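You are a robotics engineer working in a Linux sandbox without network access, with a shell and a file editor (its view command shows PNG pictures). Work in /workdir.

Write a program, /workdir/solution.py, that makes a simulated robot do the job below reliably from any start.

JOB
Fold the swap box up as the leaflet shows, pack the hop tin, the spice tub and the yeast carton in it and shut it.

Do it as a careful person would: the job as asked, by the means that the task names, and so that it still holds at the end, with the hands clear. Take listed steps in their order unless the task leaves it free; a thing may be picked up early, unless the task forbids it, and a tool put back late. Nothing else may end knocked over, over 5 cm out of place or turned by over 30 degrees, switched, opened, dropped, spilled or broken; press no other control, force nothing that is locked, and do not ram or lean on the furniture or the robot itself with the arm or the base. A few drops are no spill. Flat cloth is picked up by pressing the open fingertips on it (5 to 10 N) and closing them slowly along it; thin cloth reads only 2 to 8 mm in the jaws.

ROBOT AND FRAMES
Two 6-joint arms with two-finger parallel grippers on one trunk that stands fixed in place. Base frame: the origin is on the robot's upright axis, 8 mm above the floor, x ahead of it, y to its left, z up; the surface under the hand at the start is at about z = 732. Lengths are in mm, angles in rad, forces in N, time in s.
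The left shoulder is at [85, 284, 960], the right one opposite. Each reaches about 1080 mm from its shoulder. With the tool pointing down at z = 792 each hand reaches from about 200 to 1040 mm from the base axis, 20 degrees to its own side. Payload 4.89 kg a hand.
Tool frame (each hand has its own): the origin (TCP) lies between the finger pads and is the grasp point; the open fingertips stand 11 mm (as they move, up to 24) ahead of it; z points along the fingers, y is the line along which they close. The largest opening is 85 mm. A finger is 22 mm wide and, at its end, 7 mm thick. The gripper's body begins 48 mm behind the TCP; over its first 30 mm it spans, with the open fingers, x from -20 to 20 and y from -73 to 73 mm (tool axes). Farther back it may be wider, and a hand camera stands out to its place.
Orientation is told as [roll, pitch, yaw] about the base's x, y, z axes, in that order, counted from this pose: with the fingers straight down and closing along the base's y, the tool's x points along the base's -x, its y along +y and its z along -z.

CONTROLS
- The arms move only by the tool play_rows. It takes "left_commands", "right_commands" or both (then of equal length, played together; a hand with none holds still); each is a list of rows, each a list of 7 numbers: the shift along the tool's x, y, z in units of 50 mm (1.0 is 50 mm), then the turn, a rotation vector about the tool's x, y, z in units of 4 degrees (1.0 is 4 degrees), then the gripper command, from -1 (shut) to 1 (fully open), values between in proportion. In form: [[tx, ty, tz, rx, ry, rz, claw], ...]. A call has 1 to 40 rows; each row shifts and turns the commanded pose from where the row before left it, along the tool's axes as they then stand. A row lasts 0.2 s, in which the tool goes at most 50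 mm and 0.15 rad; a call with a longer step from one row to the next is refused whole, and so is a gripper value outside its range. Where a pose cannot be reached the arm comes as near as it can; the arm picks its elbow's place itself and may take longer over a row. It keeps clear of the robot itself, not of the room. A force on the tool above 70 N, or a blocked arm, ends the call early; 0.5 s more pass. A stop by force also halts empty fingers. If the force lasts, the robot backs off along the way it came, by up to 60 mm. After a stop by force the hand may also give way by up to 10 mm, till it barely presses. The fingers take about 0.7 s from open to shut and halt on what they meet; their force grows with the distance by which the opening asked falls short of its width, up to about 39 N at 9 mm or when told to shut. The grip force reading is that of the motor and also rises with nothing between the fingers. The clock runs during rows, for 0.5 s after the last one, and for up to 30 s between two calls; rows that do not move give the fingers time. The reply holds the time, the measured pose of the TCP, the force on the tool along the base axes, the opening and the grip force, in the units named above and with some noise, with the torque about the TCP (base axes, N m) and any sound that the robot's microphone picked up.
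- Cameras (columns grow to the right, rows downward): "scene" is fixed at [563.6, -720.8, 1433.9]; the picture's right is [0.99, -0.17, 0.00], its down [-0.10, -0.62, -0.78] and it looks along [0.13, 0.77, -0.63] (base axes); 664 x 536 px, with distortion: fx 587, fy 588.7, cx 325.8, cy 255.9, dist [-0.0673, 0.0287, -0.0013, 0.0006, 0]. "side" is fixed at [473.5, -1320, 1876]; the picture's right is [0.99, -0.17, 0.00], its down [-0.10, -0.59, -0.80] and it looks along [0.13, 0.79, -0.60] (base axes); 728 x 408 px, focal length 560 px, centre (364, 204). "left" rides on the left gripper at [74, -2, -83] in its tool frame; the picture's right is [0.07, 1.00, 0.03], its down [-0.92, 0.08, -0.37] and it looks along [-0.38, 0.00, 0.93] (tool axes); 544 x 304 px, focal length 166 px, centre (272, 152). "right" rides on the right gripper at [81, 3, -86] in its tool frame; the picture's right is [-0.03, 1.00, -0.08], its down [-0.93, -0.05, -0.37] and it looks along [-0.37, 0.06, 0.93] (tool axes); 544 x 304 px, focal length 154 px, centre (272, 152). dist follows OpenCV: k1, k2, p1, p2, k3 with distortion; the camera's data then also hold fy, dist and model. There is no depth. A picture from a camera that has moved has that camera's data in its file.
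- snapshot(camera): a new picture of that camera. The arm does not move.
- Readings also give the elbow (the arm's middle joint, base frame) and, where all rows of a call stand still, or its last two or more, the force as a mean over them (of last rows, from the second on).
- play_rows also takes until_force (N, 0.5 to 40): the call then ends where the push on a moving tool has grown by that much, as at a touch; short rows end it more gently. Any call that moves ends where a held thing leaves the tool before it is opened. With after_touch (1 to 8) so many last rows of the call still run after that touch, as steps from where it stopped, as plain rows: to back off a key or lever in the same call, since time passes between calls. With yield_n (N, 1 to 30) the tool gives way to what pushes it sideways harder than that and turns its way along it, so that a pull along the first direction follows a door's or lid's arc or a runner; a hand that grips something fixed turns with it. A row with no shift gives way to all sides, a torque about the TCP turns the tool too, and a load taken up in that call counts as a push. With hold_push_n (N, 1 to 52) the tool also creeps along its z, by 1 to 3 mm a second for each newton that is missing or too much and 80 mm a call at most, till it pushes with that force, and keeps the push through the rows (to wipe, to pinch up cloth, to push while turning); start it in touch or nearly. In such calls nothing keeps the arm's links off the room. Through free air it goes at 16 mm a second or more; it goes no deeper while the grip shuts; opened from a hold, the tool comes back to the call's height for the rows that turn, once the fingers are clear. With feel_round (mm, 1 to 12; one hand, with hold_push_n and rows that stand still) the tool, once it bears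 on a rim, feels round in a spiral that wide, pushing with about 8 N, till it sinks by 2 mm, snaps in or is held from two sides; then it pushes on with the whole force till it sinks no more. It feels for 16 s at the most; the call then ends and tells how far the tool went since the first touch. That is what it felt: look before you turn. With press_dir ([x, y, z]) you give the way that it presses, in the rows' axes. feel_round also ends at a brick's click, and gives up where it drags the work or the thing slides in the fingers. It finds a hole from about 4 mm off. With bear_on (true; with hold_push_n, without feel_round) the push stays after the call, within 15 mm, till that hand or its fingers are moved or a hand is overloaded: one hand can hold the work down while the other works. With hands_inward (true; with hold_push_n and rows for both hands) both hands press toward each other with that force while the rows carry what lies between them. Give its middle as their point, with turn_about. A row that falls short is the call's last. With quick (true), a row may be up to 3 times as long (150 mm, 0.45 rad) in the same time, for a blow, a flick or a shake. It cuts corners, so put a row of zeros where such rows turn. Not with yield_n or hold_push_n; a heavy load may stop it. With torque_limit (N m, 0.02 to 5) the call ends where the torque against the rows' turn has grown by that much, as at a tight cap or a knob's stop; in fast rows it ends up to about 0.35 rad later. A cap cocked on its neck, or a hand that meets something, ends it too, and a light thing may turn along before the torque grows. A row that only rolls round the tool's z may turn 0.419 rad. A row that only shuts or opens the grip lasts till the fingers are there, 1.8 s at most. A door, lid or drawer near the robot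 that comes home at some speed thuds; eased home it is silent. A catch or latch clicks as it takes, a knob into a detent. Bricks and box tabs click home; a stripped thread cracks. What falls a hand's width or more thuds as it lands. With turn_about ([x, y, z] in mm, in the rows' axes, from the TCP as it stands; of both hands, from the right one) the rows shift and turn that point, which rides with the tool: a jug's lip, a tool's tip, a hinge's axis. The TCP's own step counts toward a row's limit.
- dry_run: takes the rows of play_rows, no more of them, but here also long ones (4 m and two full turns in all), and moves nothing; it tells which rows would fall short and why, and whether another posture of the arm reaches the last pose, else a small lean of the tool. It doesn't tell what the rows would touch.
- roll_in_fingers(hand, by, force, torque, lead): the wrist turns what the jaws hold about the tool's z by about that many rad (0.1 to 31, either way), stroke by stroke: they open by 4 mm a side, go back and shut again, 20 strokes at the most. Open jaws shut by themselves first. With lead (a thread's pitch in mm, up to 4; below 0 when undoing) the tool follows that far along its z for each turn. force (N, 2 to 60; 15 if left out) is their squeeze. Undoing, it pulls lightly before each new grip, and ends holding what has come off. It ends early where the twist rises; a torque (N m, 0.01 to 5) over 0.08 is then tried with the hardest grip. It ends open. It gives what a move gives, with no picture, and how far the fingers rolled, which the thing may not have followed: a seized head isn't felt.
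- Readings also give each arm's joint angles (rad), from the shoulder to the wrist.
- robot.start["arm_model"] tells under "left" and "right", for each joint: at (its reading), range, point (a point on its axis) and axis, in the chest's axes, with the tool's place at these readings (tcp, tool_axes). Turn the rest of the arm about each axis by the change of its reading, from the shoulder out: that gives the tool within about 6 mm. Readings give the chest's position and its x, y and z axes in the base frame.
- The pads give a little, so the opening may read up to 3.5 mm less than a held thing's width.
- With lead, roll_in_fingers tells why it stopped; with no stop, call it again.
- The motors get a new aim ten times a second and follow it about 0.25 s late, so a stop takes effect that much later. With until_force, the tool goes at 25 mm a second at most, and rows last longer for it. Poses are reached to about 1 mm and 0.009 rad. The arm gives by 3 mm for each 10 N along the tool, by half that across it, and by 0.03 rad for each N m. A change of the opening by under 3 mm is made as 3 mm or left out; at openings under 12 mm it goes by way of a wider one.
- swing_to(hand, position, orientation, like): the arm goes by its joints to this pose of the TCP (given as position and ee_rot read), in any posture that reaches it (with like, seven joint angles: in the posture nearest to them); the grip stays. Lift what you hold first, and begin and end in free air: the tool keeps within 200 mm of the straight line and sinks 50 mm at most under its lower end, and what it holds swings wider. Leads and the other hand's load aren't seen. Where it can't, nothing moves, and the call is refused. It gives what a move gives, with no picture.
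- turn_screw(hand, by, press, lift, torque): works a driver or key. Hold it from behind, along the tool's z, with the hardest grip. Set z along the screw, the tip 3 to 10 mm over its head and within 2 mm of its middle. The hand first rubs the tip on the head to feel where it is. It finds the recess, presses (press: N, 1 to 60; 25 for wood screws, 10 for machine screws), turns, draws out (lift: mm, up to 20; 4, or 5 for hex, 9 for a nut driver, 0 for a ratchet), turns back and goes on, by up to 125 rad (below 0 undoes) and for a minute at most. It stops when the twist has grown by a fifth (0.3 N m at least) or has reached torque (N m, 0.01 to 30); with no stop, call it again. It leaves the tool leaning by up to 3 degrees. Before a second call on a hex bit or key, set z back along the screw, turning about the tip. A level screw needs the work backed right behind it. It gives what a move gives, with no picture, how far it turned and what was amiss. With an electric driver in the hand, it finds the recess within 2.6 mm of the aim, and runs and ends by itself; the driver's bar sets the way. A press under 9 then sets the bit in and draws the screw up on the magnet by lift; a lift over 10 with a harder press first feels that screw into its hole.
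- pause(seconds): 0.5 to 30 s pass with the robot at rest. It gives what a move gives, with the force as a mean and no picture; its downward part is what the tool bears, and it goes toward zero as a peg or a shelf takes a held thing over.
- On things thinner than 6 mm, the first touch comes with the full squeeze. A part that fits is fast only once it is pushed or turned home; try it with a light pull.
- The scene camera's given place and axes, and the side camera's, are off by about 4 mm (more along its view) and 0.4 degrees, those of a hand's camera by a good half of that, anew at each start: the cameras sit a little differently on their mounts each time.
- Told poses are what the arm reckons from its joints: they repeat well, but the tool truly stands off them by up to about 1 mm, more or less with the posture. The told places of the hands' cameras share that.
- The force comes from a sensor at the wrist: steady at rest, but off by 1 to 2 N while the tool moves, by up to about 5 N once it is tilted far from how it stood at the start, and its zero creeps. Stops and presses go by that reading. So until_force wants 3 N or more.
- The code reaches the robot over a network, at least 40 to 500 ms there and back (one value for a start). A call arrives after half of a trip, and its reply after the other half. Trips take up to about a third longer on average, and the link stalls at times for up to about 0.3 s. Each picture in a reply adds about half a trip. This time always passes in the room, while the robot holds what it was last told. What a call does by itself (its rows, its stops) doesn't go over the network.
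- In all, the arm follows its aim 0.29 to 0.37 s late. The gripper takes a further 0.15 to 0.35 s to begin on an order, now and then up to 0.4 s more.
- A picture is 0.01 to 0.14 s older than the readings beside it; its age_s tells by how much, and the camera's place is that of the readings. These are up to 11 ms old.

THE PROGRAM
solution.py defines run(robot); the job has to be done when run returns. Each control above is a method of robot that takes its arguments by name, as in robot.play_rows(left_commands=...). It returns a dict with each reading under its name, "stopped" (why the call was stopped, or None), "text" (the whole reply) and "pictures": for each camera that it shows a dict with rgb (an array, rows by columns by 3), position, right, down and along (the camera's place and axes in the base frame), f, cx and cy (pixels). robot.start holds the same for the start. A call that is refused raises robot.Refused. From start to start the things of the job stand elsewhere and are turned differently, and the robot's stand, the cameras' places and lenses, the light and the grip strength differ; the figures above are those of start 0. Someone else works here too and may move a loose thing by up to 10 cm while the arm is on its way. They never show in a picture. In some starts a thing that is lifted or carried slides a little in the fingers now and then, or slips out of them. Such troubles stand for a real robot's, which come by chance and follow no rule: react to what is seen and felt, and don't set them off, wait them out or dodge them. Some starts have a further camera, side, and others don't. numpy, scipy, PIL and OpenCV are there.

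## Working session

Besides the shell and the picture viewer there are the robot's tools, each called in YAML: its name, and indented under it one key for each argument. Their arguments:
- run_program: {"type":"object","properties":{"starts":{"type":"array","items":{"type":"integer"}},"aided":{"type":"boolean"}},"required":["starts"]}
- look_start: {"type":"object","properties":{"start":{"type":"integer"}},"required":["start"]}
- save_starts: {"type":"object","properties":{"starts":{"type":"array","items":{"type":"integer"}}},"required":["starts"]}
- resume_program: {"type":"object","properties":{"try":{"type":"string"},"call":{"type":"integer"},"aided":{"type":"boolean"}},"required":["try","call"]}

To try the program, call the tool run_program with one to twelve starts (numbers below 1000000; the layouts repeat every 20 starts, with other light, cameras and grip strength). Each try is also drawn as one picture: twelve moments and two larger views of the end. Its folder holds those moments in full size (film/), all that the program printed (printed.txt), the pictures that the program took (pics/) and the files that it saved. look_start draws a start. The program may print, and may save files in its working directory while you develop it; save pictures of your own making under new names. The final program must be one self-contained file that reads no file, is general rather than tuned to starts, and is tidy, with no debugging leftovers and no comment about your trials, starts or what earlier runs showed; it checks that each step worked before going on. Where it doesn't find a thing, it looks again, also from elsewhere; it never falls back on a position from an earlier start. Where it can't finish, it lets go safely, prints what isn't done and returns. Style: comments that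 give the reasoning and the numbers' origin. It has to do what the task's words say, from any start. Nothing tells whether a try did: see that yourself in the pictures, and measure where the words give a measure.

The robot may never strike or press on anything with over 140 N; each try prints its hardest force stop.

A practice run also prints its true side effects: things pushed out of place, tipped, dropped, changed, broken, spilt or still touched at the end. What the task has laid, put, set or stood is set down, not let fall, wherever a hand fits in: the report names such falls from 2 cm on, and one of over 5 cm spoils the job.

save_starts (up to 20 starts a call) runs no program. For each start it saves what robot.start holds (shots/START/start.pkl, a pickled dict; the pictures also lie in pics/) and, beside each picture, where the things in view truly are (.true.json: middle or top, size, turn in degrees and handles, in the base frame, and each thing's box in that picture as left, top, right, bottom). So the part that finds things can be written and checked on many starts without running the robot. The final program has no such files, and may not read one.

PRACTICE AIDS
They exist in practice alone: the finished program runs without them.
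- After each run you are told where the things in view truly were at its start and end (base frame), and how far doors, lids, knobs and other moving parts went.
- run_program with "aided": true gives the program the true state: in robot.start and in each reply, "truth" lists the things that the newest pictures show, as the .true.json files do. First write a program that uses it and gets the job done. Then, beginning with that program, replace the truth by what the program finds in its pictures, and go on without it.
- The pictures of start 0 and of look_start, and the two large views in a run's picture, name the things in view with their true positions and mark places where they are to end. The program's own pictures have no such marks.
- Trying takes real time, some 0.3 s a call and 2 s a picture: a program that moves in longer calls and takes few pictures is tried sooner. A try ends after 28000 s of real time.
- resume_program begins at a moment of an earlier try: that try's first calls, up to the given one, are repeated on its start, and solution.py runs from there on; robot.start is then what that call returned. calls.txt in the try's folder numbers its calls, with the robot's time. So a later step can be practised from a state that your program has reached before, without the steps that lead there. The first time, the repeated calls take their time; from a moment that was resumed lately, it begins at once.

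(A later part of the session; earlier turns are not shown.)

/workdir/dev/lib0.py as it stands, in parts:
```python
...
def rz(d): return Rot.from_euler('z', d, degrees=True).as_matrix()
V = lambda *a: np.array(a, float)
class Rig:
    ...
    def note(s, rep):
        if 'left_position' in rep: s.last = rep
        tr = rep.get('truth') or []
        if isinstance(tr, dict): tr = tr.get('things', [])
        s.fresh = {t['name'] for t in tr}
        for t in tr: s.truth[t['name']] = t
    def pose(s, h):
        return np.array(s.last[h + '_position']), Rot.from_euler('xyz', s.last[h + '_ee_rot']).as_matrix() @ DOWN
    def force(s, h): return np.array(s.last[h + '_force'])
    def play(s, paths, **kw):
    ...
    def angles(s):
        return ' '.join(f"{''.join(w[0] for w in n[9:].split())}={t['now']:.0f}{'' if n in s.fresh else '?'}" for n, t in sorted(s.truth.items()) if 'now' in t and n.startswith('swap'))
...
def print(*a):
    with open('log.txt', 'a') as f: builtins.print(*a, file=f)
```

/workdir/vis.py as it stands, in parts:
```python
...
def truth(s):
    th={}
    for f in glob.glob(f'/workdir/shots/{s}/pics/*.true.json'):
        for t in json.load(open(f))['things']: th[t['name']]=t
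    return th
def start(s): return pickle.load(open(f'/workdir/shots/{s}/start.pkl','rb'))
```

View /workdir/pics/m.png

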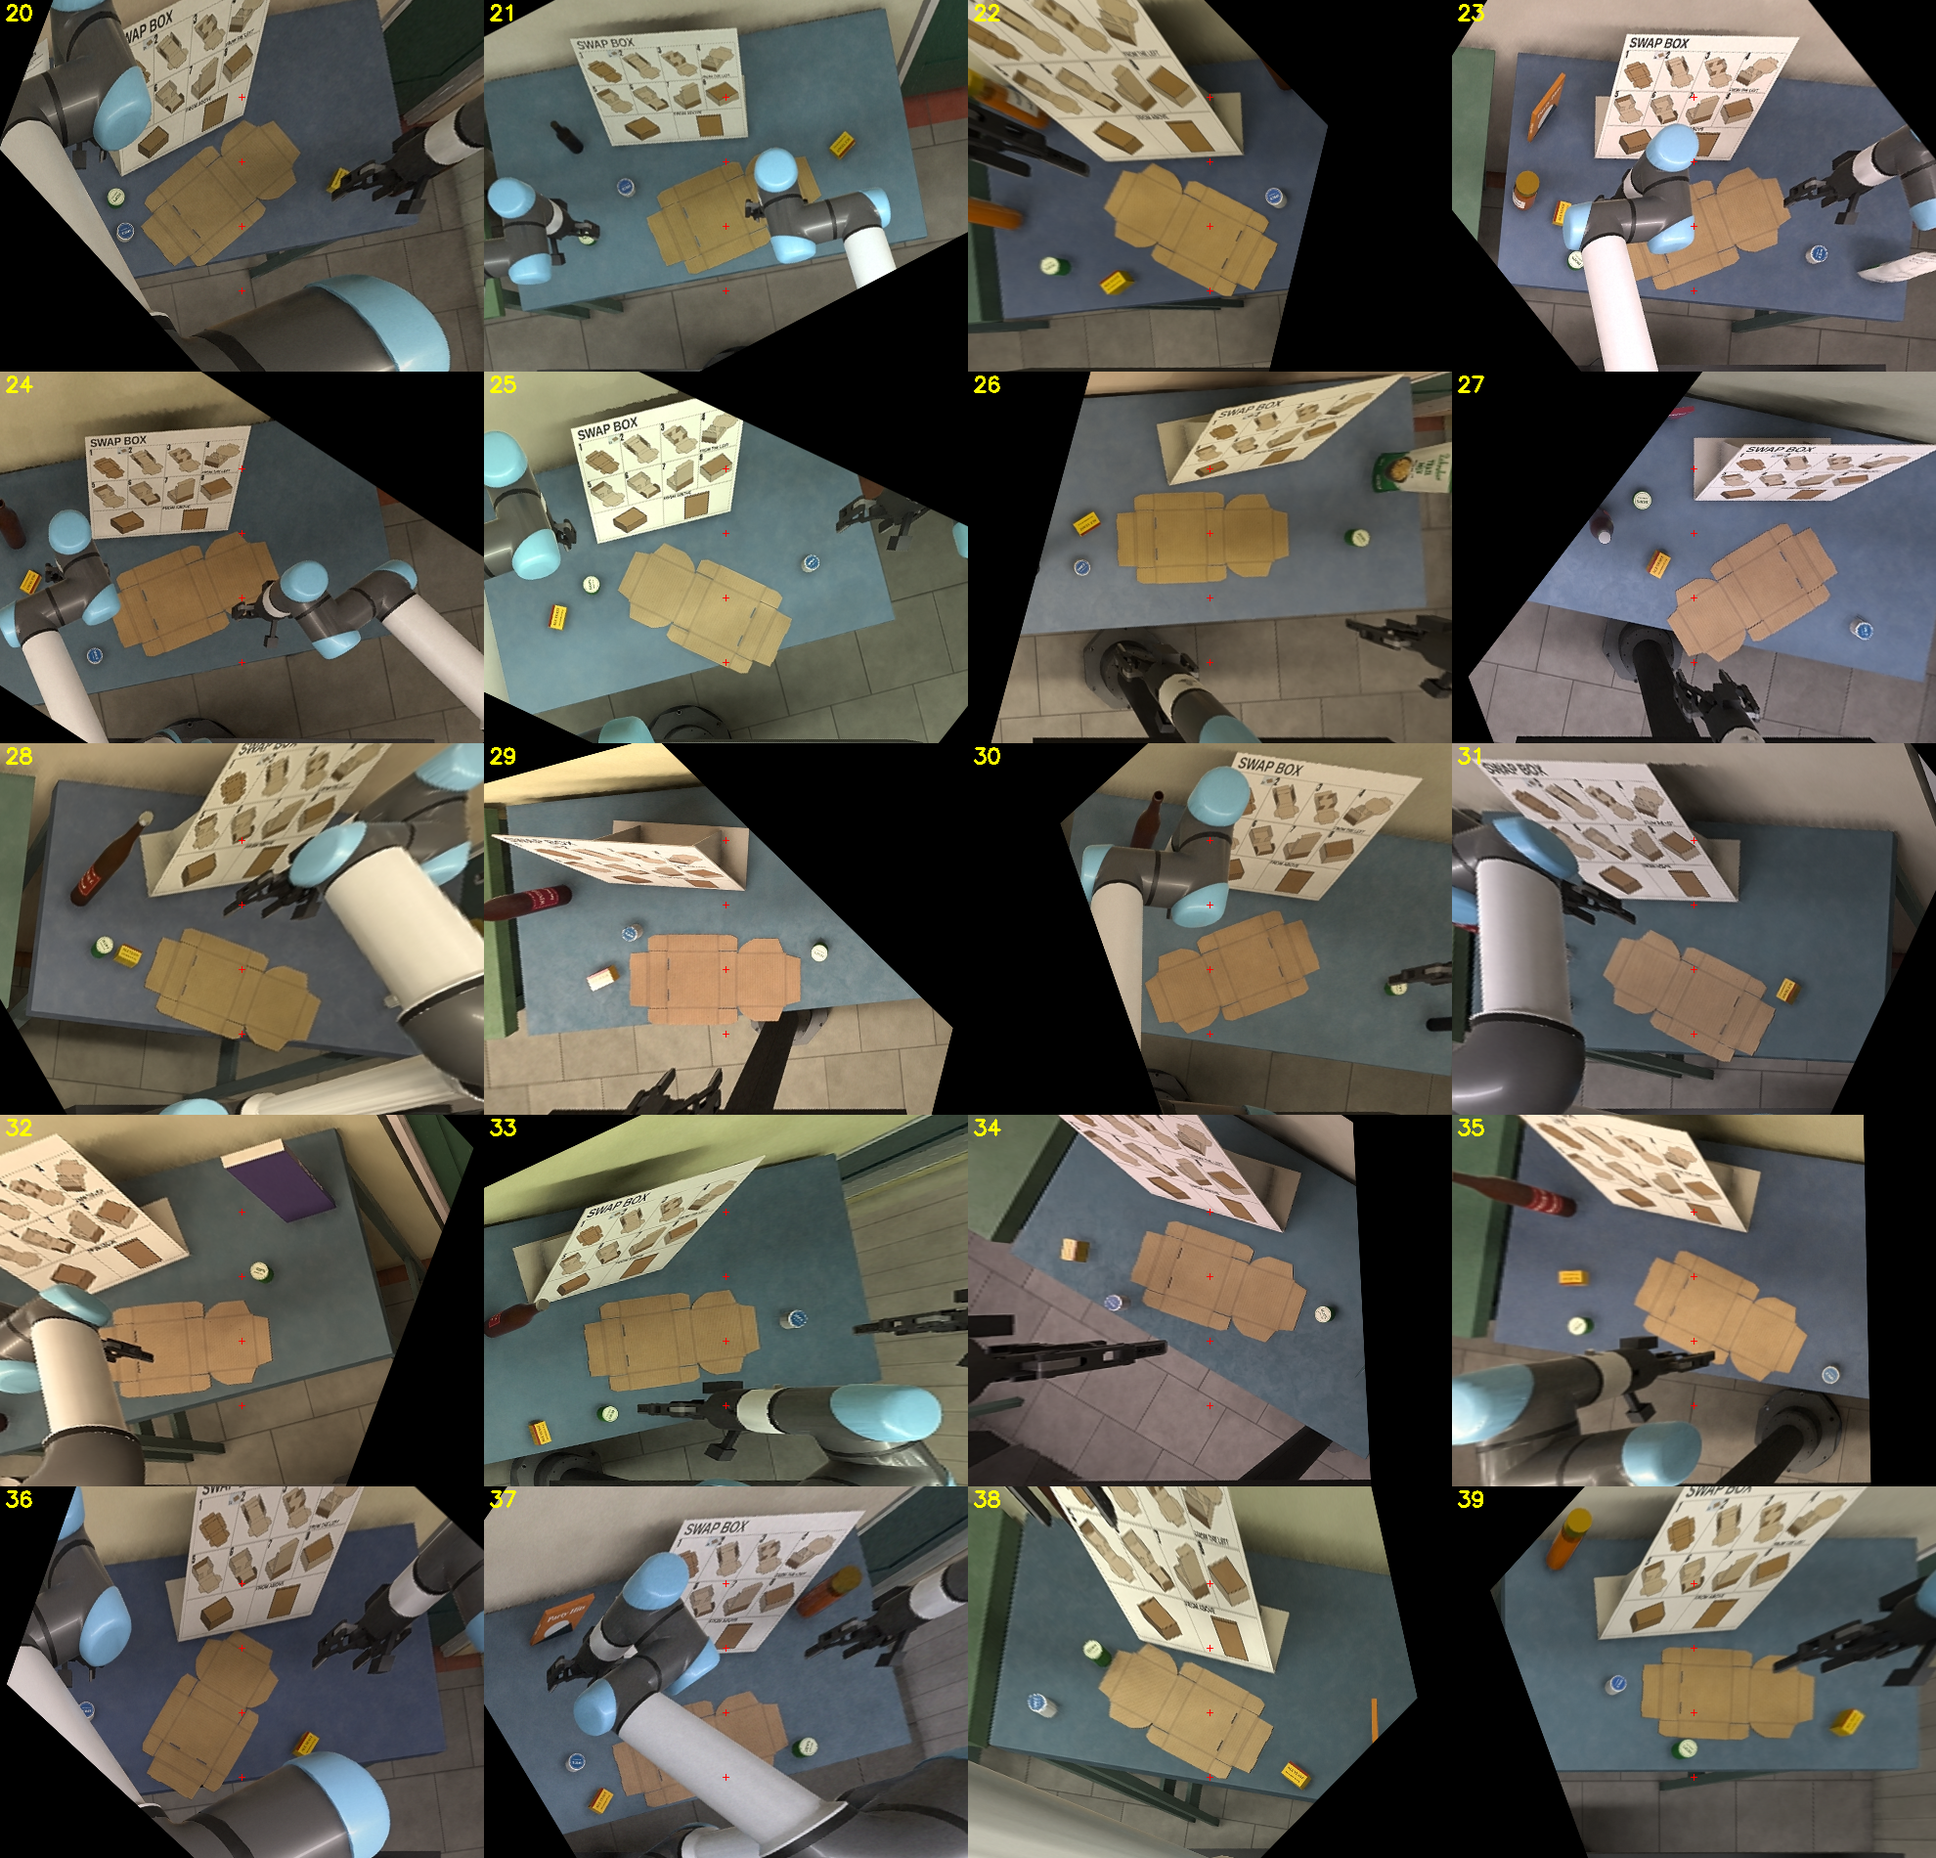

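```bash
cd /workdir
cat > dev/lib1.py <<'E'

def ahead(w): return 24.3 - 57.2 + np.sqrt(57.5 ** 2 - (w / 2 - 5.7) ** 2)
cs = lambda d: (np.cos(np.radians(d)), np.sin(np.radians(d)))
UP = V(0, 0, 1)
class Job:
    def __init__(s, robot, z=None):
        s.r = robot; s.g = Rig(robot); s.z = z
        s.snap('scene'); s.frame()
    def snap(s, *cams):
        for cam in cams: s.g.note(s.r.snapshot(camera=cam))
    def frame(s):
        b = s.g.truth['swap box']; s.c = np.array(b['centre']); B = rz(b['yaw'])
        if s.z is not None: s.c[2] = s.z
        s.mir = B[0, 0] > 0
        if s.mir: B[:, 0] *= -1
        s.B = B; s.F, s.K = ('right', 'left') if s.mir else ('left', 'right')
    def tool(s, cam, lean=(0, 0)):
        l = V(*lean, 0); T = Rot.from_rotvec(np.radians(np.cross(UP, l))).as_matrix()
        x, z = s.B @ T @ V(*cs(cam), 0), s.B @ T @ -UP
        return np.array([x, np.cross(z, x), z]).T
    def at(s, p, R, w=0): return (s.c + s.B @ np.array(p, float) - R[:, 2] * ahead(w), R, w)
    def tip(s, h):
        p, R = s.g.pose(h); return s.B.T @ (p + R[:, 2] * ahead(s.g.last[h + '_opening']) - s.c)
    def f(s, h): return s.B.T @ s.g.force(h)
    def path(s, h, poses, step=30, turn=0.12, **kw):
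        p, R = s.g.cmd[h]; w0 = s.g.grip[h]; out = []
        for q, Q, w in poses:
            rv = Rot.from_matrix(R.T @ Q).as_rotvec(); n = max(1, int(np.ceil(np.linalg.norm(q - p) / step)), int(np.ceil(np.linalg.norm(rv) / turn)))
            out += [(p + (q - p) * t, R @ Rot.from_rotvec(rv * t).as_matrix(), w) for t in np.arange(1, n + 1) / n]; p, R = q, Q
        for i in range(0, len(out), 40):
            rep = s.g.play({h: out[i:i + 40]}, **kw)
            for l in rep['text'].split('\n'):
                if not l.startswith(('left', 'right', 'chest', 'time', 'stopped')): print('   >>', l)
            if rep['stopped']: break
        return rep
    def sh(s, tag, h, *names):
        b = s.g.truth['swap box']; o = s.K if h == s.F else s.F
        a = [x for x in s.g.angles().split() if not names or x.split('=')[0] in names]
        print(tag, s.tip(h), 'F', s.f(h), 'o', s.f(o), 'box', s.B.T @ (np.array(b['centre']) - s.c), b['yaw'], b['tilt'], *a)
    def hold(s, h, xy, R, n=28, w=0, z=0):
        s.path(h, [s.at((*s.tip(h)[:2], max(s.tip(h)[2], 80)), s.g.cmd[h][1], w), s.at((*xy, z + 80), R, w), s.at((*xy, z + 14), R, w)])
        s.path(h, [s.at((*xy, z - 10), R, w)], step=2.5, until_force=4)
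        s.path(h, [(s.g.cmd[h][0] - UP * n / 2.3, R, w)], step=6); s.sh('hold', h, '-')
    def lift(s, h, H, u, L, R, top=38, pre=3.5, half=11, name=()):
        u = V(*u, 0); H = V(*H, 0); z0 = -1.5 - 1.2
        P = lambda d, z: s.at(H + u * (d + half) + UP * z, R)
        s.path(h, [P(L + 6, 70), P(L + 6, 8)])
        s.path(h, [P(L + 6, z0), P(L - pre, z0)], step=3); s.sh('pre', h, *name)
        for lo, hi in ((0, top / 2), (top / 2, top)):
            s.path(h, [P(L * cs(a)[0] + 1.5 * cs(a)[1] - pre, z0 + L * cs(a)[1]) for a in np.linspace(lo, hi, 7)[1:]]); s.sh('lift', h, *name)
        s.path(h, [P(L + 8, z0 + L * cs(top)[1] - 10)]); s.sh('off', h, *name)
    def push(s, h, H, u, L, R, a0, a1, name=(), r=40):
        u = V(*u, 0); H = V(*H, 0)
        P = lambda d, z: s.at(H + u * (d + 11) + UP * z, R)
        def E(a):
            c, n = cs(a)
            return P(L * c + 1.5 * n, max(L * n - (L - r), 1)) if a < 90 else P(r * c + 1.5 * n, r * n - 1.5 * c)
        s.path(h, [E(a) for a in np.linspace(a0, a1, int((a1 - a0) / 7) + 2)], step=10); s.sh(f'push{a1}', h, *name)
        s.path(h, [P(L * cs(a1 - 45)[0] + 5, r - 4)], step=10); s.sh('off', h, *name)
    def ear(s, h, sx, sy, R, a1, name=(), r=42, z=22):
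        H = V(86.5 * sx, 78 * sy, z); A = s.B.T @ R
        def E(a, off=0):
            c, n = cs(a); d = V(-sx * n, sy * c, 0); m = V(sx * c, sy * n, 0)
            return s.at(H + d * r + m * (1.5 + off + 11 * abs(m @ A[:, 0]) + 12.5 * abs(m @ A[:, 1])), R)
        up = lambda P, dz: (P[0] + UP * dz, *P[1:])
        s.path(h, [up(E(0, 10), 55), E(0, 10)])
        s.path(h, [E(a) for a in np.linspace(0, a1, 16)], step=12); s.sh(f'ear{a1}', h, *name)
        s.path(h, [E(a) for a in (a1 - 20, a1 - 45)] + [up(E(a1 - 45), 55)], step=20); s.sh('off', h, *name)
E
cat > dev/e7.py <<'E'
def run(robot):
    j = Job(robot, z=750.5); g = j.g; F, K = j.F, j.K
    R = j.tool(0)
    j.path(F, [j.at((150, -150, 150), R)])
    j.hold(K, (0, 50), j.tool(-90, (0, 30)))
    j.lift(F, (86.5, -55), (1, 0), 53, R, name=['rs'])
    j.push(F, (86.5, -55), (1, 0), 53, R, 0, 70, ['rs'])
    for a in (90, 105, 112): j.push(F, (86.5, -55), (1, 0), 53, R, a - 50, a, ['rs'])
    j.path(F, [j.at((110, -55, 90), R)]); j.snap(F)
    j.lift(F, (-86.5, -55), (-1, 0), 53, R, name=['ls', 'rs'])
    j.push(F, (-86.5, -55), (-1, 0), 53, R, 0, 112, ['ls', 'rs'])
    j.path(F, [j.at((-110, -55, 90), R)]); j.snap(F, K)
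    g.note(robot.pause(seconds=20)); j.sh('wait', F)
    j.ear(F, -1, -1, R, 112, ['ls', 'lfe'])
    j.ear(F, 1, -1, R, 112, ['rs', 'rfe'])
    j.path(F, [j.at((-40, -120, 100), R)]); j.snap(F, K, 'scene')
E
cat dev/lib0.py dev/lib1.py dev/e7.py > solution.py
```

```text
(no output)
```

run_program:
  starts: [3]
  aided: true

```text
start 3: the program ran to its end; ended at 111 s after 41 calls; force stops 0; side effects: hb swap box is still touched; picture: runs/009_start3/film.png
truly, at the start (base frame, mm): swap box middle [568.0, 27.0, 751.0], turned -160.0 degrees; hop tin middle [487.0, 363.0, 760.0], turned 44.0 degrees; swap box inside top [568.0, 25.0, 753.0], turned -160.0 degrees; spice tub middle [503.0, -379.0, 760.0], turned 165.0 degrees; yeast carton middle [632.0, 408.0, 760.0], turned -14.0 degrees; marmalade jar middle [679.0, 524.0, 804.0], turned -156.0 degrees; swap box back wall middle [605.0, -75.0, 751.0], turned to -0.0 degrees (shut 90.0, open 0.0); swap box lid middle [641.0, -171.0, 751.0], turned to 0.0 degrees (shut 90.0, open 0.0); swap box right lid wing middle [546.0, -210.0, 751.0], turned to 0.0 degrees (shut 90.0, open 0.0); swap box right back ear middle [499.0, -113.0, 751.0], turned to 0.0 degrees (shut 90.0, open 0.0); swap box left lid wing middle [738.0, -139.0, 751.0], turned to 0.0 degrees (shut 90.0, open 0.0); swap box left back ear middle [711.0, -35.0, 751.0], turned to 0.0 degrees (shut 90.0, open 0.0); swap box lid flap middle [675.0, -263.0, 751.0], turned to 0.0 degrees (shut 90.0, open 0.0); swap box right side middle [462.0, -12.0, 751.0], turned to -0.0 degrees (shut 90.0, open 0.0); swap box left side middle [674.0, 66.0, 751.0], turned to -0.0 degrees (shut 90.0, open 0.0); disc case middle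 [917.0, 465.0, 812.0], turned -127.0 degrees
truly, at the end (base frame, mm): swap box middle [570.0, 27.0, 751.0], turned -159.0 degrees; hop tin middle [487.0, 363.0, 760.0], turned 44.0 degrees; swap box inside top [570.0, 25.0, 753.0], turned -159.0 degrees; spice tub middle [503.0, -379.0, 760.0], turned 165.0 degrees; yeast carton middle [632.0, 408.0, 760.0], turned -14.0 degrees; swap box back wall middle [608.0, -74.0, 751.0], turned to 0.0 degrees (shut 90.0, open 0.0); swap box left back ear middle [714.0, -33.0, 751.0], turned to 0.1 degrees (shut 90.0, open 0.0); swap box right back ear middle [503.0, -114.0, 751.0], turned to 0.0 degrees (shut 90.0, open 0.0); swap box front wall middle [531.0, 128.0, 751.0], turned to -0.0 degrees (shut 90.0, open 0.0); swap box wall top middle [520.0, 156.0, 751.0], turned to 0.0 degrees (shut 90.0, open 0.0); swap box left side middle [675.0, 67.0, 751.0], turned to 0.1 degrees (shut 90.0, open 0.0); swap box right side middle [464.0, -14.0, 751.0], turned to 0.5 degrees (shut 90.0, open 0.0); swap box inner wall middle [510.0, 183.0, 751.0], turned to -0.0 degrees (shut 90.0, open 0.0); swap box left front ear middle [637.0, 168.0, 751.0], turned to 0.0 degrees (shut 90.0, open 0.0); swap box lid middle [645.0, -170.0, 751.0], turned to -0.0 degrees (shut 90.0, open 0.0); swap box left lid wing middle [742.0, -137.0, 751.0], turned to 0.0 degrees (shut 90.0, open 0.0)
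truly, parts that move: swap box back wall turns from 90 (shut) to 0 (open) degrees: -0 at the start, -0 to -0 on the way, 0 at the end; swap box lid turns from 90 (shut) to 0 (open) degrees: 0 at the start, 0 to 0 on the way, -0 at the end; swap box right lid wing turns from 90 (shut) to 0 (open) degrees: 0 at the start, 0 to 0 on the way, 0 at the end; swap box right back ear turns from 90 (shut) to 0 (open) degrees: 0 at the start, 0 to 0 on the way, 0 at the end; swap box left lid wing turns from 90 (shut) to 0 (open) degrees: 0 at the start, 0 to 0 on the way, 0 at the end; swap box left back ear turns from 90 (shut) to 0 (open) degrees: 0 at the start, 0 to 0.1 on the way, 0.1 at the end; swap box lid flap turns from 90 (shut) to 0 (open) degrees: 0 at the start, 0 to 0 on the way, 0 at the end; swap box right side turns from 90 (shut) to 0 (open) degrees: -0 at the start, -0 to 0.5 on the way, 0.5 at the end
```

```bash
cd /workdir; d=$(ls -d runs/* | tail -1); cut -c1-250 $d/log.txt; tail -1 $d/calls.txt; ls $d/pics/*.png | tr '\n' ' '
```

```text
hold [-0.3 50.   6.5] F [ 6.7 -0.6 29.8] o [-0.3 -0.4 -0.1] box [0.  0.  0.5] -160.0 0
pre [150.6 -54.9  -1.2] F [10.  -2.4  5.9] o [ 4.2 -0.1 28.9] box [-0.9  0.3  0.5] -160.0 0 rs=-0
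lift [145.1 -54.4  14.3] F [ 0.2  0.  -0.5] o [ 2.5  0.6 28.6] box [-1.9  0.7  0.5] -160.0 0 rs=0
lift [137.  -54.6  29.6] F [ 0.1 -0.1 -0.2] o [ 2.4  0.7 28.3] box [-1.9  0.7  0.5] -160.0 0 rs=0
off [158.6 -54.9  19.9] F [-0.  -0.4  0.1] o [ 2.1  0.5 28.5] box [-1.9  0.7  0.5] -160.0 0 rs=0
push70 [117.1 -55.2  37.2] F [ 0.5 -0.2 -0.2] o [ 1.8  0.6 28.5] box [-1.9  0.7  0.5] -160.0 0 rs=0
off [150.8 -55.4  36.2] F [-0.  -0.1 -0.1] o [ 1.9  0.7 28.6] box [-1.9  0.7  0.5] -160.0 0 rs=0
push90 [ 99.4 -55.5  39.9] F [-0.  -0.3  0.5] o [ 1.7  0.8 28.4] box [-1.9  0.7  0.5] -160.0 0 rs=0
off [140.  -54.9  35.9] F [ 0.1 -0.4  0. ] o [ 1.4  0.7 28.5] box [-1.9  0.7  0.5] -160.0 0 rs=0
push105 [ 88.9 -55.1  39.1] F [ 0.6 -0.4 -0.4] o [ 1.4  0.7 28.3] box [-1.9  0.7  0.5] -160.0 0 rs=0
off [129.2 -55.2  36.2] F [-0.3 -0.2  0.7] o [ 1.2  0.5 28.6] box [-1.9  0.7  0.5] -160.0 0 rs=0
push112 [ 84.4 -55.1  37.6] F [0.4 0.1 0.1] o [ 0.9  0.8 28.5] box [-1.9  0.7  0.5] -160.0 0 rs=0
off [123.7 -55.1  35.9] F [-0.2 -0.6  0.1] o [ 0.9  0.8 28.3] box [-1.9  0.7  0.5] -160.0 0 rs=0
pre [-151.2  -55.5   -1. ] F [-10.5  -1.5   1.9] o [ 2.   1.3 29. ] box [-1.9  0.7  0.5] -160.0 0 ls=-0 rs=0
lift [-144.   -55.5   14.9] F [-0.2 -0.3 -0.4] o [ 3.2  1.5 29.1] box [-0.9  0.3  0.5] -159.0 0 ls=0 rs=0
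lift [-136.2  -55.2   30.1] F [-0.1 -0.2 -0.4] o [ 2.7  1.6 28.6] box [-0.9  0.3  0.5] -159.0 0 ls=0 rs=0
off [-158.5  -55.4   20.9] F [ 0.5 -0.4  0.2] o [ 2.4  1.6 28.5] box [-0.9  0.3  0.5] -159.0 0 ls=0 rs=0
push112 [-84.3 -55.3  37.9] F [-0.1 -0.2  0. ] o [ 2.2  1.4 28.4] box [-0.9  0.3  0.5] -159.0 0 ls=0 rs=0
off [-122.7  -54.6   35.9] F [ 0.2 -0.1  0.2] o [ 2.1  1.3 28.6] box [-0.9  0.3  0.5] -159.0 0 ls=0 rs=0
wait [-109.2  -55.    89.7] F [ 0.1 -0.3 -0.2] o [ 0.7  1.4 28.2] box [-1.9  0.7  0.5] -159.0 0 bw=0 fw=-0 iw=-0? lbe=0 lfe=0 llw=0 ls=0 l=-0 lf=0? rbe=0 rfe=0? rlw=0 rs=0 wt=0
ear112 [-41.3 -78.3  21.8] F [-0.  -0.6  0.3] o [-0.6  1.4 28. ] box [-1.9  0.7  0.5] -159.0 0 lfe=0 ls=0
off [ -54.5 -110.6   76.8] F [ 0.2 -0.6 -0.8] o [-0.7  1.4 27.6] box [-1.9  0.7  0.5] -159.0 0 lfe=0 ls=0
ear112 [ 41.7 -77.9  21. ] F [ 0.2 -0.6  0.3] o [-0.8  1.4 27.8] box [-1.9  0.7  0.5] -159.0 0 rfe=0 rs=0
off [  55.5 -110.4   76. ] F [ 0.3 -0.4 -0.5] o [-0.7  1.8 27.6] box [-1.9  0.7  0.5] -159.0 0 rfe=0 rs=0
41 110.9 s snapshot
runs/009_start3/pics/000_left.png runs/009_start3/pics/000_right.png runs/009_start3/pics/000_scene.png runs/009_start3/pics/000_side.png runs/009_start3/pics/001_scene.png runs/009_start3/pics/027_left.png runs/009_start3/pics/039_left.png runs/009_start3/pics/040_right.png runs/009_start3/pics/053_left.png runs/009_start3/pics/054_right.png runs/009_start3/pics/055_scene.png 
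```

```bash
cd /workdir && cat > dev/e8.py <<'E'
def run(robot):
    j = Job(robot, z=750.5); g = j.g; F, K = j.F, j.K
    def trial(h, name, H, u, L, face, dz, pre, tilt=0):
        j.frame()
        u = V(*u, 0); H = V(*H, 0)
        along = abs(u[0]) > 0.5
        cam = 0 if along == (face == 'narrow') else (-90 if h == F else 90)
        half = 11 if face == 'narrow' else 5.7
        if face == 'corner': cam = -35 if h == F else 35; A = j.B.T @ j.tool(cam); half = 11 * abs(u @ A[:, 0]) + 5.7 * abs(u @ A[:, 1])
        R = j.tool(cam, -u[:2] * tilt); z0 = -1.5 + dz + half * abs(cs(tilt)[1])
        P = lambda d, z: j.at(H + u * (d + half) + UP * z, R)
        j.path(h, [(g.cmd[h][0] + UP * 15, g.cmd[h][1], 0), P(L + 5, 25), P(L + 5, 4)])
        j.path(h, [P(L + 5, z0), P(L - pre, z0)], step=2)
        def st(): return '(u%.1f z%.1f Fu%.1f Fz%.1f a%.1f)' % ((j.tip(h) - H) @ u - half - L, j.tip(h)[2], j.f(h) @ u, j.f(h)[2], g.truth['swap box ' + name]['now'])
        out = st()
        for lo, hi in ((0, 6), (6, 16)):
            j.path(h, [P(np.sqrt(L * L - max(a + min(dz, 0), 0) ** 2) - pre, z0 + a) for a in np.linspace(lo, hi, 6)[1:]]); out += st()
        j.path(h, [P(L + 5, z0 + 16)])
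        print(name, H[:2], face, 'dz', dz, 'pre', pre, 'tilt', tilt, out)
    j.path(F, [j.at((150, -150, 100), j.tool(0))])
    j.hold(K, (0, 60), j.tool(-90, (0, 35)))
    for face in ('narrow', 'outer', 'corner'):
        for dz in (-1, 1):
            trial(F, 'right side', (86.5, -55), (1, 0), 53, face, dz, 2.5)
            trial(F, 'right side', (86.5, -98), (1, 0), 51.5, face, dz, 2.5)
            trial(F, 'front wall', (0, -81.5), (0, -1), 109.5, face, dz, 2.5)
    trial(F, 'right side', (86.5, -55), (1, 0), 53, 'narrow', -1, 2.5, 5)
    trial(F, 'right side', (86.5, -98), (1, 0), 51.5, 'narrow', -1, 2.5, 5)
    j.path(K, [j.at((0, 60, 100), j.tool(-90, (0, 35))), j.at((0, 280, 100), j.tool(0))])
    j.hold(F, (0, 150), j.tool(90, (0, -35)))
    for face in ('narrow', 'outer'):
        for dz in (-1, 1):
            trial(K, 'right lid wing', (82, 235), (1, 0), 44, face, dz, 2.5)
            trial(K, 'lid flap', (0, 287.7), (0, 1), 45, face, dz, 2.5)
E
cat dev/lib0.py dev/lib1.py dev/e8.py > solution.py
```

```text
(no output)
```

run_program:
  starts: [3]
  aided: true

```text
start 3: the program ran to its end; ended at 338 s after 149 calls; force stops 0; side effects: hb swap box lid is still touched; picture: runs/010_start3/film.png
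truly, at the start (base frame, mm): swap box middle [568.0, 27.0, 751.0], turned -160.0 degrees; hop tin middle [487.0, 363.0, 760.0], turned 44.0 degrees; swap box inside top [568.0, 25.0, 753.0], turned -160.0 degrees; spice tub middle [503.0, -379.0, 760.0], turned 165.0 degrees; yeast carton middle [632.0, 408.0, 760.0], turned -14.0 degrees; marmalade jar middle [679.0, 524.0, 804.0], turned -156.0 degrees; swap box back wall middle [605.0, -75.0, 751.0], turned to -0.0 degrees (shut 90.0, open 0.0); swap box lid middle [641.0, -171.0, 751.0], turned to 0.0 degrees (shut 90.0, open 0.0); swap box right lid wing middle [546.0, -210.0, 751.0], turned to 0.0 degrees (shut 90.0, open 0.0); swap box right back ear middle [499.0, -113.0, 751.0], turned to 0.0 degrees (shut 90.0, open 0.0); swap box left lid wing middle [738.0, -139.0, 751.0], turned to 0.0 degrees (shut 90.0, open 0.0); swap box left back ear middle [711.0, -35.0, 751.0], turned to 0.0 degrees (shut 90.0, open 0.0); swap box lid flap middle [675.0, -263.0, 751.0], turned to 0.0 degrees (shut 90.0, open 0.0); swap box right side middle [462.0, -12.0, 751.0], turned to -0.0 degrees (shut 90.0, open 0.0); swap box left side middle [674.0, 66.0, 751.0], turned to -0.0 degrees (shut 90.0, open 0.0); disc case middle [917.0, 465.0, 812.0], turned -127.0 degrees
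truly, at the end (base frame, mm): swap box middle [572.0, 27.0, 751.0], turned -160.0 degrees; hop tin middle [487.0, 363.0, 760.0], turned 44.0 degrees; swap box inside top [573.0, 25.0, 753.0], turned -160.0 degrees; spice tub middle [503.0, -379.0, 760.0], turned 165.0 degrees; yeast carton middle [632.0, 408.0, 760.0], turned -14.0 degrees; swap box back wall middle [608.0, -75.0, 751.0], turned to -0.0 degrees (shut 90.0, open 0.0); swap box lid flap middle [675.0, -265.0, 751.0], turned to -0.0 degrees (shut 90.0, open 0.0); swap box lid middle [642.0, -173.0, 751.0], turned to 0.0 degrees (shut 90.0, open 0.0); swap box left back ear middle [714.0, -37.0, 751.0], turned to 0.0 degrees (shut 90.0, open 0.0); swap box right back ear middle [501.0, -113.0, 751.0], turned to 0.0 degrees (shut 90.0, open 0.0); swap box left lid wing middle [740.0, -142.0, 751.0], turned to 0.2 degrees (shut 90.0, open 0.0); swap box right lid wing middle [547.0, -210.0, 751.0], turned to 0.1 degrees (shut 90.0, open 0.0); swap box left side middle [679.0, 64.0, 751.0], turned to 0.0 degrees (shut 90.0, open 0.0); swap box right side middle [465.0, -11.0, 751.0], turned to 0.0 degrees (shut 90.0, open 0.0); swap box front wall middle [536.0, 129.0, 751.0], turned to 0.0 degrees (shut 90.0, open 0.0); swap box left front ear middle [643.0, 166.0, 751.0], turned to 0.0 degrees (shut 90.0, open 0.0)
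truly, parts that move: swap box back wall turns from 90 (shut) to 0 (open) degrees: -0 at the start, -0.1 to -0 on the way, -0 at the end; swap box lid turns from 90 (shut) to 0 (open) degrees: 0 at the start, 0 to 3.4 on the way, 0 at the end; swap box right lid wing turns from 90 (shut) to 0 (open) degrees: 0 at the start, 0 to 6 on the way, 0.1 at the end; swap box right back ear turns from 90 (shut) to 0 (open) degrees: 0 at the start, 0 to 0 on the way, 0 at the end; swap box left lid wing turns from 90 (shut) to 0 (open) degrees: 0 at the start, 0 to 0.2 on the way, 0.2 at the end; swap box left back ear turns from 90 (shut) to 0 (open) degrees: 0 at the start, 0 to 0 on the way, 0 at the end; swap box lid flap turns from 90 (shut) to 0 (open) degrees: 0 at the start, 0 to 5.8 on the way, -0 at the end; swap box right side turns from 90 (shut) to 0 (open) degrees: -0 at the start, -0 to 8.3 on the way, 0 at the end
```

```bash
cd /workdir; d=$(ls -d runs/* | tail -1); cut -c1-250 $d/log.txt; tail -1 $d/calls.txt
```

```text
hold [-0.7 60.3  7.3] F [ 5.4  0.6 31.2] o [-0.4 -0.1  0.2] box [0.  0.  0.5] -160.0 0
right side [ 86.5 -55. ] narrow dz -1 pre 2.5 tilt 0 (u0.4 z-1.2 Fu6.9 Fz2.9 a0.0)(u-0.4 z3.5 Fu4.4 Fz-1.8 a5.0)(u-4.2 z14.1 Fu-0.3 Fz-0.4 a0.5)
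right side [ 86.5 -98. ] narrow dz -1 pre 2.5 tilt 0 (u-0.5 z-1.0 Fu5.9 Fz3.7 a0.4)(u-1.3 z3.4 Fu3.0 Fz-0.6 a2.7)(u-4.3 z14.2 Fu-0.0 Fz-0.6 a1.1)
front wall [  0.  -81.5] narrow dz -1 pre 2.5 tilt 0 (u1.1 z-1.1 Fu12.4 Fz1.8 a-0.0)(u0.4 z4.3 Fu8.0 Fz-0.3 a2.1)(u-0.6 z14.2 Fu7.4 Fz-0.6 a4.6)
right side [ 86.5 -55. ] narrow dz 1 pre 2.5 tilt 0 (u0.1 z1.9 Fu6.6 Fz0.2 a1.1)(u-2.8 z7.3 Fu0.3 Fz-0.2 a1.2)(u-4.7 z17.6 Fu0.2 Fz-0.7 a1.2)
right side [ 86.5 -98. ] narrow dz 1 pre 2.5 tilt 0 (u-0.3 z1.8 Fu6.9 Fz0.5 a1.1)(u-2.2 z7.5 Fu0.6 Fz0.2 a1.1)(u-5.3 z17.9 Fu-0.1 Fz-0.1 a1.1)
front wall [  0.  -81.5] narrow dz 1 pre 2.5 tilt 0 (u1.4 z1.4 Fu11.9 Fz0.6 a-0.0)(u0.5 z6.9 Fu10.2 Fz0.2 a1.4)(u-1.0 z17.4 Fu9.0 Fz0.6 a4.3)
right side [ 86.5 -55. ] outer dz -1 pre 2.5 tilt 0 (u-0.6 z-0.3 Fu5.7 Fz0.3 a1.0)(u-1.4 z4.6 Fu4.6 Fz-1.6 a6.4)(u-5.0 z16.3 Fu0.4 Fz0.0 a0.0)
right side [ 86.5 -98. ] outer dz -1 pre 2.5 tilt 0 (u-0.2 z-0.1 Fu7.7 Fz1.3 a0.0)(u-1.1 z5.3 Fu5.3 Fz-1.2 a5.3)(u-3.8 z15.5 Fu4.0 Fz-1.3 a8.3)
front wall [  0.  -81.5] outer dz -1 pre 2.5 tilt 0 (u-2.3 z1.8 Fu1.9 Fz2.6 a0.0)(u-2.7 z6.8 Fu0.4 Fz0.0 a0.0)(u-3.5 z16.9 Fu0.2 Fz-0.4 a0.0)
right side [ 86.5 -55. ] outer dz 1 pre 2.5 tilt 0 (u-3.5 z3.7 Fu0.8 Fz0.0 a0.1)(u-3.7 z9.2 Fu0.2 Fz-0.5 a0.1)(u-5.6 z19.7 Fu0.3 Fz0.0 a0.1)
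right side [ 86.5 -98. ] outer dz 1 pre 2.5 tilt 0 (u-3.1 z3.8 Fu0.6 Fz0.0 a0.1)(u-3.1 z9.4 Fu0.2 Fz-0.4 a0.1)(u-5.5 z18.9 Fu-0.0 Fz-0.3 a0.1)
front wall [  0.  -81.5] outer dz 1 pre 2.5 tilt 0 (u-2.7 z3.3 Fu0.3 Fz-0.1 a0.0)(u-2.7 z9.1 Fu0.4 Fz0.0 a0.0)(u-4.3 z19.0 Fu0.6 Fz-0.3 a0.0)
right side [ 86.5 -55. ] corner dz -1 pre 2.5 tilt 0 (u-3.0 z1.6 Fu0.4 Fz1.8 a-0.0)(u-3.4 z7.0 Fu-0.0 Fz-0.4 a0.0)(u-5.1 z17.6 Fu0.1 Fz-0.1 a0.0)
right side [ 86.5 -98. ] corner dz -1 pre 2.5 tilt 0 (u-2.3 z1.7 Fu0.6 Fz1.1 a-0.0)(u-2.5 z7.3 Fu0.2 Fz-0.3 a0.0)(u-5.6 z16.9 Fu-0.4 Fz0.2 a0.0)
front wall [  0.  -81.5] corner dz -1 pre 2.5 tilt 0 (u-1.5 z1.9 Fu1.5 Fz1.6 a0.0)(u-1.6 z7.4 Fu0.2 Fz0.3 a0.0)(u-3.6 z17.5 Fu0.2 Fz-0.1 a0.0)
right side [ 86.5 -55. ] corner dz 1 pre 2.5 tilt 0 (u-2.3 z3.2 Fu0.4 Fz0.1 a0.0)(u-2.7 z9.5 Fu-0.3 Fz-0.1 a0.0)(u-5.1 z19.7 Fu0.2 Fz-0.3 a0.0)
right side [ 86.5 -98. ] corner dz 1 pre 2.5 tilt 0 (u-2.2 z3.7 Fu0.0 Fz0.4 a0.0)(u-2.6 z9.0 Fu-0.1 Fz-0.3 a0.0)(u-5.1 z19.5 Fu-0.0 Fz-0.3 a0.0)
front wall [  0.  -81.5] corner dz 1 pre 2.5 tilt 0 (u-1.4 z3.7 Fu0.7 Fz0.0 a0.0)(u-1.2 z9.3 Fu0.7 Fz-0.1 a0.0)(u-2.3 z19.8 Fu0.7 Fz-0.6 a0.0)
right side [ 86.5 -55. ] narrow dz -1 pre 2.5 tilt 5 (u-3.0 z3.2 Fu0.1 Fz0.0 a0.0)(u-3.4 z8.8 Fu-0.5 Fz-0.1 a0.0)(u-4.6 z18.3 Fu-0.0 Fz-0.1 a0.0)
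right side [ 86.5 -98. ] narrow dz -1 pre 2.5 tilt 5 (u-2.7 z2.7 Fu0.3 Fz0.6 a0.0)(u-3.1 z8.5 Fu-0.4 Fz-0.4 a0.0)(u-5.3 z18.6 Fu-0.3 Fz-0.1 a0.0)
hold [ -0.7 148.9   7.7] F [ 4.9 -4.8 23.8] o [-0.6  0.7  0.2] box [ 0.9 -0.3  0.5] -161.0 0
right lid wing [ 82. 235.] narrow dz -1 pre 2.5 tilt 0 (u0.7 z-1.4 Fu10.8 Fz4.5 a0.1)(u-0.1 z2.0 Fu7.5 Fz-1.1 a4.5)(u-6.4 z13.5 Fu0.6 Fz0.2 a0.2)
lid flap [  0.  287.7] narrow dz -1 pre 2.5 tilt 0 (u-0.3 z-1.2 Fu5.1 Fz0.3 a0.3)(u-0.2 z3.7 Fu6.3 Fz-0.8 a3.3)(u-1.1 z14.8 Fu9.7 Fz0.2 a5.8)
right lid wing [ 82. 235.] narrow dz 1 pre 2.5 tilt 0 (u-0.7 z0.6 Fu7.8 Fz1.1 a0.2)(u-3.5 z7.3 Fu-0.8 Fz0.5 a0.4)(u-5.9 z16.6 Fu-0.5 Fz0.0 a0.4)
lid flap [  0.  287.7] narrow dz 1 pre 2.5 tilt 0 (u-0.1 z1.4 Fu6.0 Fz0.7 a0.5)(u-3.4 z6.7 Fu0.4 Fz-0.1 a0.5)(u-5.8 z16.9 Fu0.6 Fz0.1 a0.5)
right lid wing [ 82. 235.] outer dz -1 pre 2.5 tilt 0 (u-0.6 z-0.8 Fu4.2 Fz0.6 a0.3)(u-1.2 z3.9 Fu4.3 Fz-1.5 a6.0)(u-6.3 z14.9 Fu-0.1 Fz1.0 a0.1)
lid flap [  0.  287.7] outer dz -1 pre 2.5 tilt 0 (u-1.5 z1.2 Fu2.9 Fz3.3 a-0.0)(u-2.8 z5.6 Fu0.5 Fz0.6 a-0.0)(u-5.4 z16.1 Fu0.1 Fz0.1 a-0.0)
right lid wing [ 82. 235.] outer dz 1 pre 2.5 tilt 0 (u-3.3 z2.5 Fu-0.3 Fz0.3 a0.1)(u-3.7 z8.2 Fu-0.7 Fz0.5 a0.1)(u-6.1 z18.5 Fu-0.9 Fz-0.1 a0.1)
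lid flap [  0.  287.7] outer dz 1 pre 2.5 tilt 0 (u-3.3 z2.4 Fu0.0 Fz0.7 a-0.0)(u-2.7 z8.5 Fu0.1 Fz0.4 a-0.0)(u-5.4 z18.5 Fu0.4 Fz-0.1 a-0.0)
149 337.4 s play_rows
```

```bash
cd /workdir
cat > dev/e9.py <<'E'
def run(robot):
    j = Job(robot, z=750.5); g = j.g; F, K = j.F, j.K
    def err(h): return 'e', g.pose(h)[0] - g.cmd[h][0], Rot.from_matrix(g.pose(h)[1] @ g.cmd[h][1].T).as_rotvec() * 1000
    def trial(h, name, H, u, L, N, top):
        j.frame()
        u = V(*u, 0); H = V(*H, 0)
        cam = 0 if abs(u[0]) > 0.5 else (-90 if h == F else 90)
        R = j.tool(cam); z0 = -1.7
        P = lambda d, z: j.at(H + u * (d + 11) + UP * z, R)
        j.path(h, [(g.cmd[h][0] + UP * 15, g.cmd[h][1], 0), P(L + 5, 25), P(L + 5, 4)])
        print(name, H[:2], 'N', N, *err(h))
        g.cmd[h] = (g.pose(h)[0], g.cmd[h][1])
        pre = 2.5
        j.path(h, [P(L + 5, z0), P(L - pre, z0), P(L - pre, z0 + 2)], step=2)
        def st(): return '(u%.1f z%.1f Fu%.1f Fz%.1f a%.1f p%.1f)' % ((j.tip(h) - H) @ u - 11 - L, j.tip(h)[2], j.f(h) @ u, j.f(h)[2], g.truth['swap box ' + name]['now'], pre)
        out = st()
        for lo, hi in ((2, 6), (6, 12), (12, top)):
            d = u * np.sqrt(1 - (lo / L) ** 2) + UP * lo / L
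            if j.f(h) @ d < 2: break
            pre += np.clip((N - j.f(h) @ d) / 3.5, -1, 2.5)
            j.path(h, [P(np.sqrt(L * L - a * a) - pre, z0 + a) for a in np.linspace(lo, hi, 5)]); out += st()
        j.path(h, [P(L + 5, z0 + hi)])
        print('  ', out, *err(h), 'hold', j.f(K if h == F else F))
    j.path(F, [j.at((150, -150, 100), j.tool(0))]); print(*err(F))
    print(robot.dry_run(left_commands=[[0, 0, 0, 0, 0, 0, -1]])['text'])
    keep = g.cmd[F]
    j.hold(K, (0, 60), j.tool(-90, (0, 35)), n=38)
    print(g.cmd[F][0] - keep[0])
    for N in (10, 13, 16):
        trial(F, 'right side', (86.5, -55), (1, 0), 53, N, 19)
        trial(F, 'front wall', (0, -81.5), (0, -1), 109.5, N * 0.7, 25)
        trial(F, 'left side', (-86.5, -55), (-1, 0), 53, N, 19)
    r = robot.dry_run(left_commands=[[0, -1, 0, 0, 0, 0, -1]] * 3 + [[1, 0, 0, 0, 0, 0, -1]] * 3); print({k: v for k, v in r.items() if k != 'truth'})
    j.path(K, [j.at((0, 60, 100), j.tool(-90, (0, 35))), j.at((0, 280, 100), j.tool(0))])
    j.hold(F, (0, 185), j.tool(90, (0, -35)), n=38)
    for N in (10, 13, 16):
        trial(K, 'right lid wing', (82, 240), (1, 0), 44, N, 16)
        trial(K, 'lid flap', (0, 287.7), (0, 1), 45, N, 16)
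        trial(K, 'left lid wing', (-82, 240), (-1, 0), 44, N, 16)
        j.path(K, [j.at((0, 340, 40), j.tool(0))])
E
cat dev/lib0.py dev/lib1.py dev/e9.py > solution.py
```

```text
(no output)
```

run_program:
  starts: [3]
  aided: true

```text
start 3: the program ran to its end; ended at 283 s after 120 calls; force stops 0; side effects: hb swap box lid is still touched; picture: runs/011_start3/film.png
truly, at the start (base frame, mm): swap box middle [568.0, 27.0, 751.0], turned -160.0 degrees; hop tin middle [487.0, 363.0, 760.0], turned 44.0 degrees; swap box inside top [568.0, 25.0, 753.0], turned -160.0 degrees; spice tub middle [503.0, -379.0, 760.0], turned 165.0 degrees; yeast carton middle [632.0, 408.0, 760.0], turned -14.0 degrees; marmalade jar middle [679.0, 524.0, 804.0], turned -156.0 degrees; swap box back wall middle [605.0, -75.0, 751.0], turned to -0.0 degrees (shut 90.0, open 0.0); swap box lid middle [641.0, -171.0, 751.0], turned to 0.0 degrees (shut 90.0, open 0.0); swap box right lid wing middle [546.0, -210.0, 751.0], turned to 0.0 degrees (shut 90.0, open 0.0); swap box right back ear middle [499.0, -113.0, 751.0], turned to 0.0 degrees (shut 90.0, open 0.0); swap box left lid wing middle [738.0, -139.0, 751.0], turned to 0.0 degrees (shut 90.0, open 0.0); swap box left back ear middle [711.0, -35.0, 751.0], turned to 0.0 degrees (shut 90.0, open 0.0); swap box lid flap middle [675.0, -263.0, 751.0], turned to 0.0 degrees (shut 90.0, open 0.0); swap box right side middle [462.0, -12.0, 751.0], turned to -0.0 degrees (shut 90.0, open 0.0); swap box left side middle [674.0, 66.0, 751.0], turned to -0.0 degrees (shut 90.0, open 0.0); disc case middle [917.0, 465.0, 812.0], turned -127.0 degrees
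truly, at the end (base frame, mm): swap box middle [573.0, 25.0, 751.0], turned -160.0 degrees; hop tin middle [487.0, 363.0, 760.0], turned 44.0 degrees; swap box inside top [574.0, 24.0, 753.0], turned -160.0 degrees; spice tub middle [503.0, -379.0, 760.0], turned 165.0 degrees; yeast carton middle [632.0, 408.0, 760.0], turned -14.0 degrees; swap box lid middle [645.0, -174.0, 751.0], turned to 0.0 degrees (shut 90.0, open 0.0); swap box lid flap middle [678.0, -266.0, 755.0], turned to 9.0 degrees (shut 90.0, open 0.0); swap box back wall middle [610.0, -77.0, 751.0], turned to -0.0 degrees (shut 90.0, open 0.0); swap box left lid wing middle [742.0, -142.0, 755.0], turned to 9.5 degrees (shut 90.0, open 0.0); swap box right lid wing middle [549.0, -211.0, 753.0], turned to 4.9 degrees (shut 90.0, open 0.0); swap box left back ear middle [716.0, -38.0, 751.0], turned to 0.0 degrees (shut 90.0, open 0.0); swap box right back ear middle [503.0, -114.0, 751.0], turned to 0.0 degrees (shut 90.0, open 0.0); swap box left side middle [679.0, 64.0, 751.0], turned to 0.1 degrees (shut 90.0, open 0.0); swap box right side middle [467.0, -13.0, 751.0], turned to 0.0 degrees (shut 90.0, open 0.0); swap box front wall middle [536.0, 127.0, 751.0], turned to -0.0 degrees (shut 90.0, open 0.0); swap box left front ear middle [643.0, 165.0, 751.0], turned to 0.1 degrees (shut 90.0, open 0.0)
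truly, parts that move: swap box back wall turns from 90 (shut) to 0 (open) degrees: -0 at the start, -0 to -0 on the way, -0 at the end; swap box lid turns from 90 (shut) to 0 (open) degrees: 0 at the start, 0 to 0 on the way, 0 at the end; swap box right lid wing turns from 90 (shut) to 0 (open) degrees: 0 at the start, 0 to 21.2 on the way, 4.9 at the end; swap box right back ear turns from 90 (shut) to 0 (open) degrees: 0 at the start, 0 to 0 on the way, 0 at the end; swap box left lid wing turns from 90 (shut) to 0 (open) degrees: 0 at the start, 0 to 27.6 on the way, 9.5 at the end; swap box left back ear turns from 90 (shut) to 0 (open) degrees: 0 at the start, 0 to 0 on the way, 0 at the end; swap box lid flap turns from 90 (shut) to 0 (open) degrees: 0 at the start, 0 to 27.2 on the way, 9 at the end; swap box right side turns from 90 (shut) to 0 (open) degrees: -0 at the start, -0 to 10 on the way, 0 at the end
```

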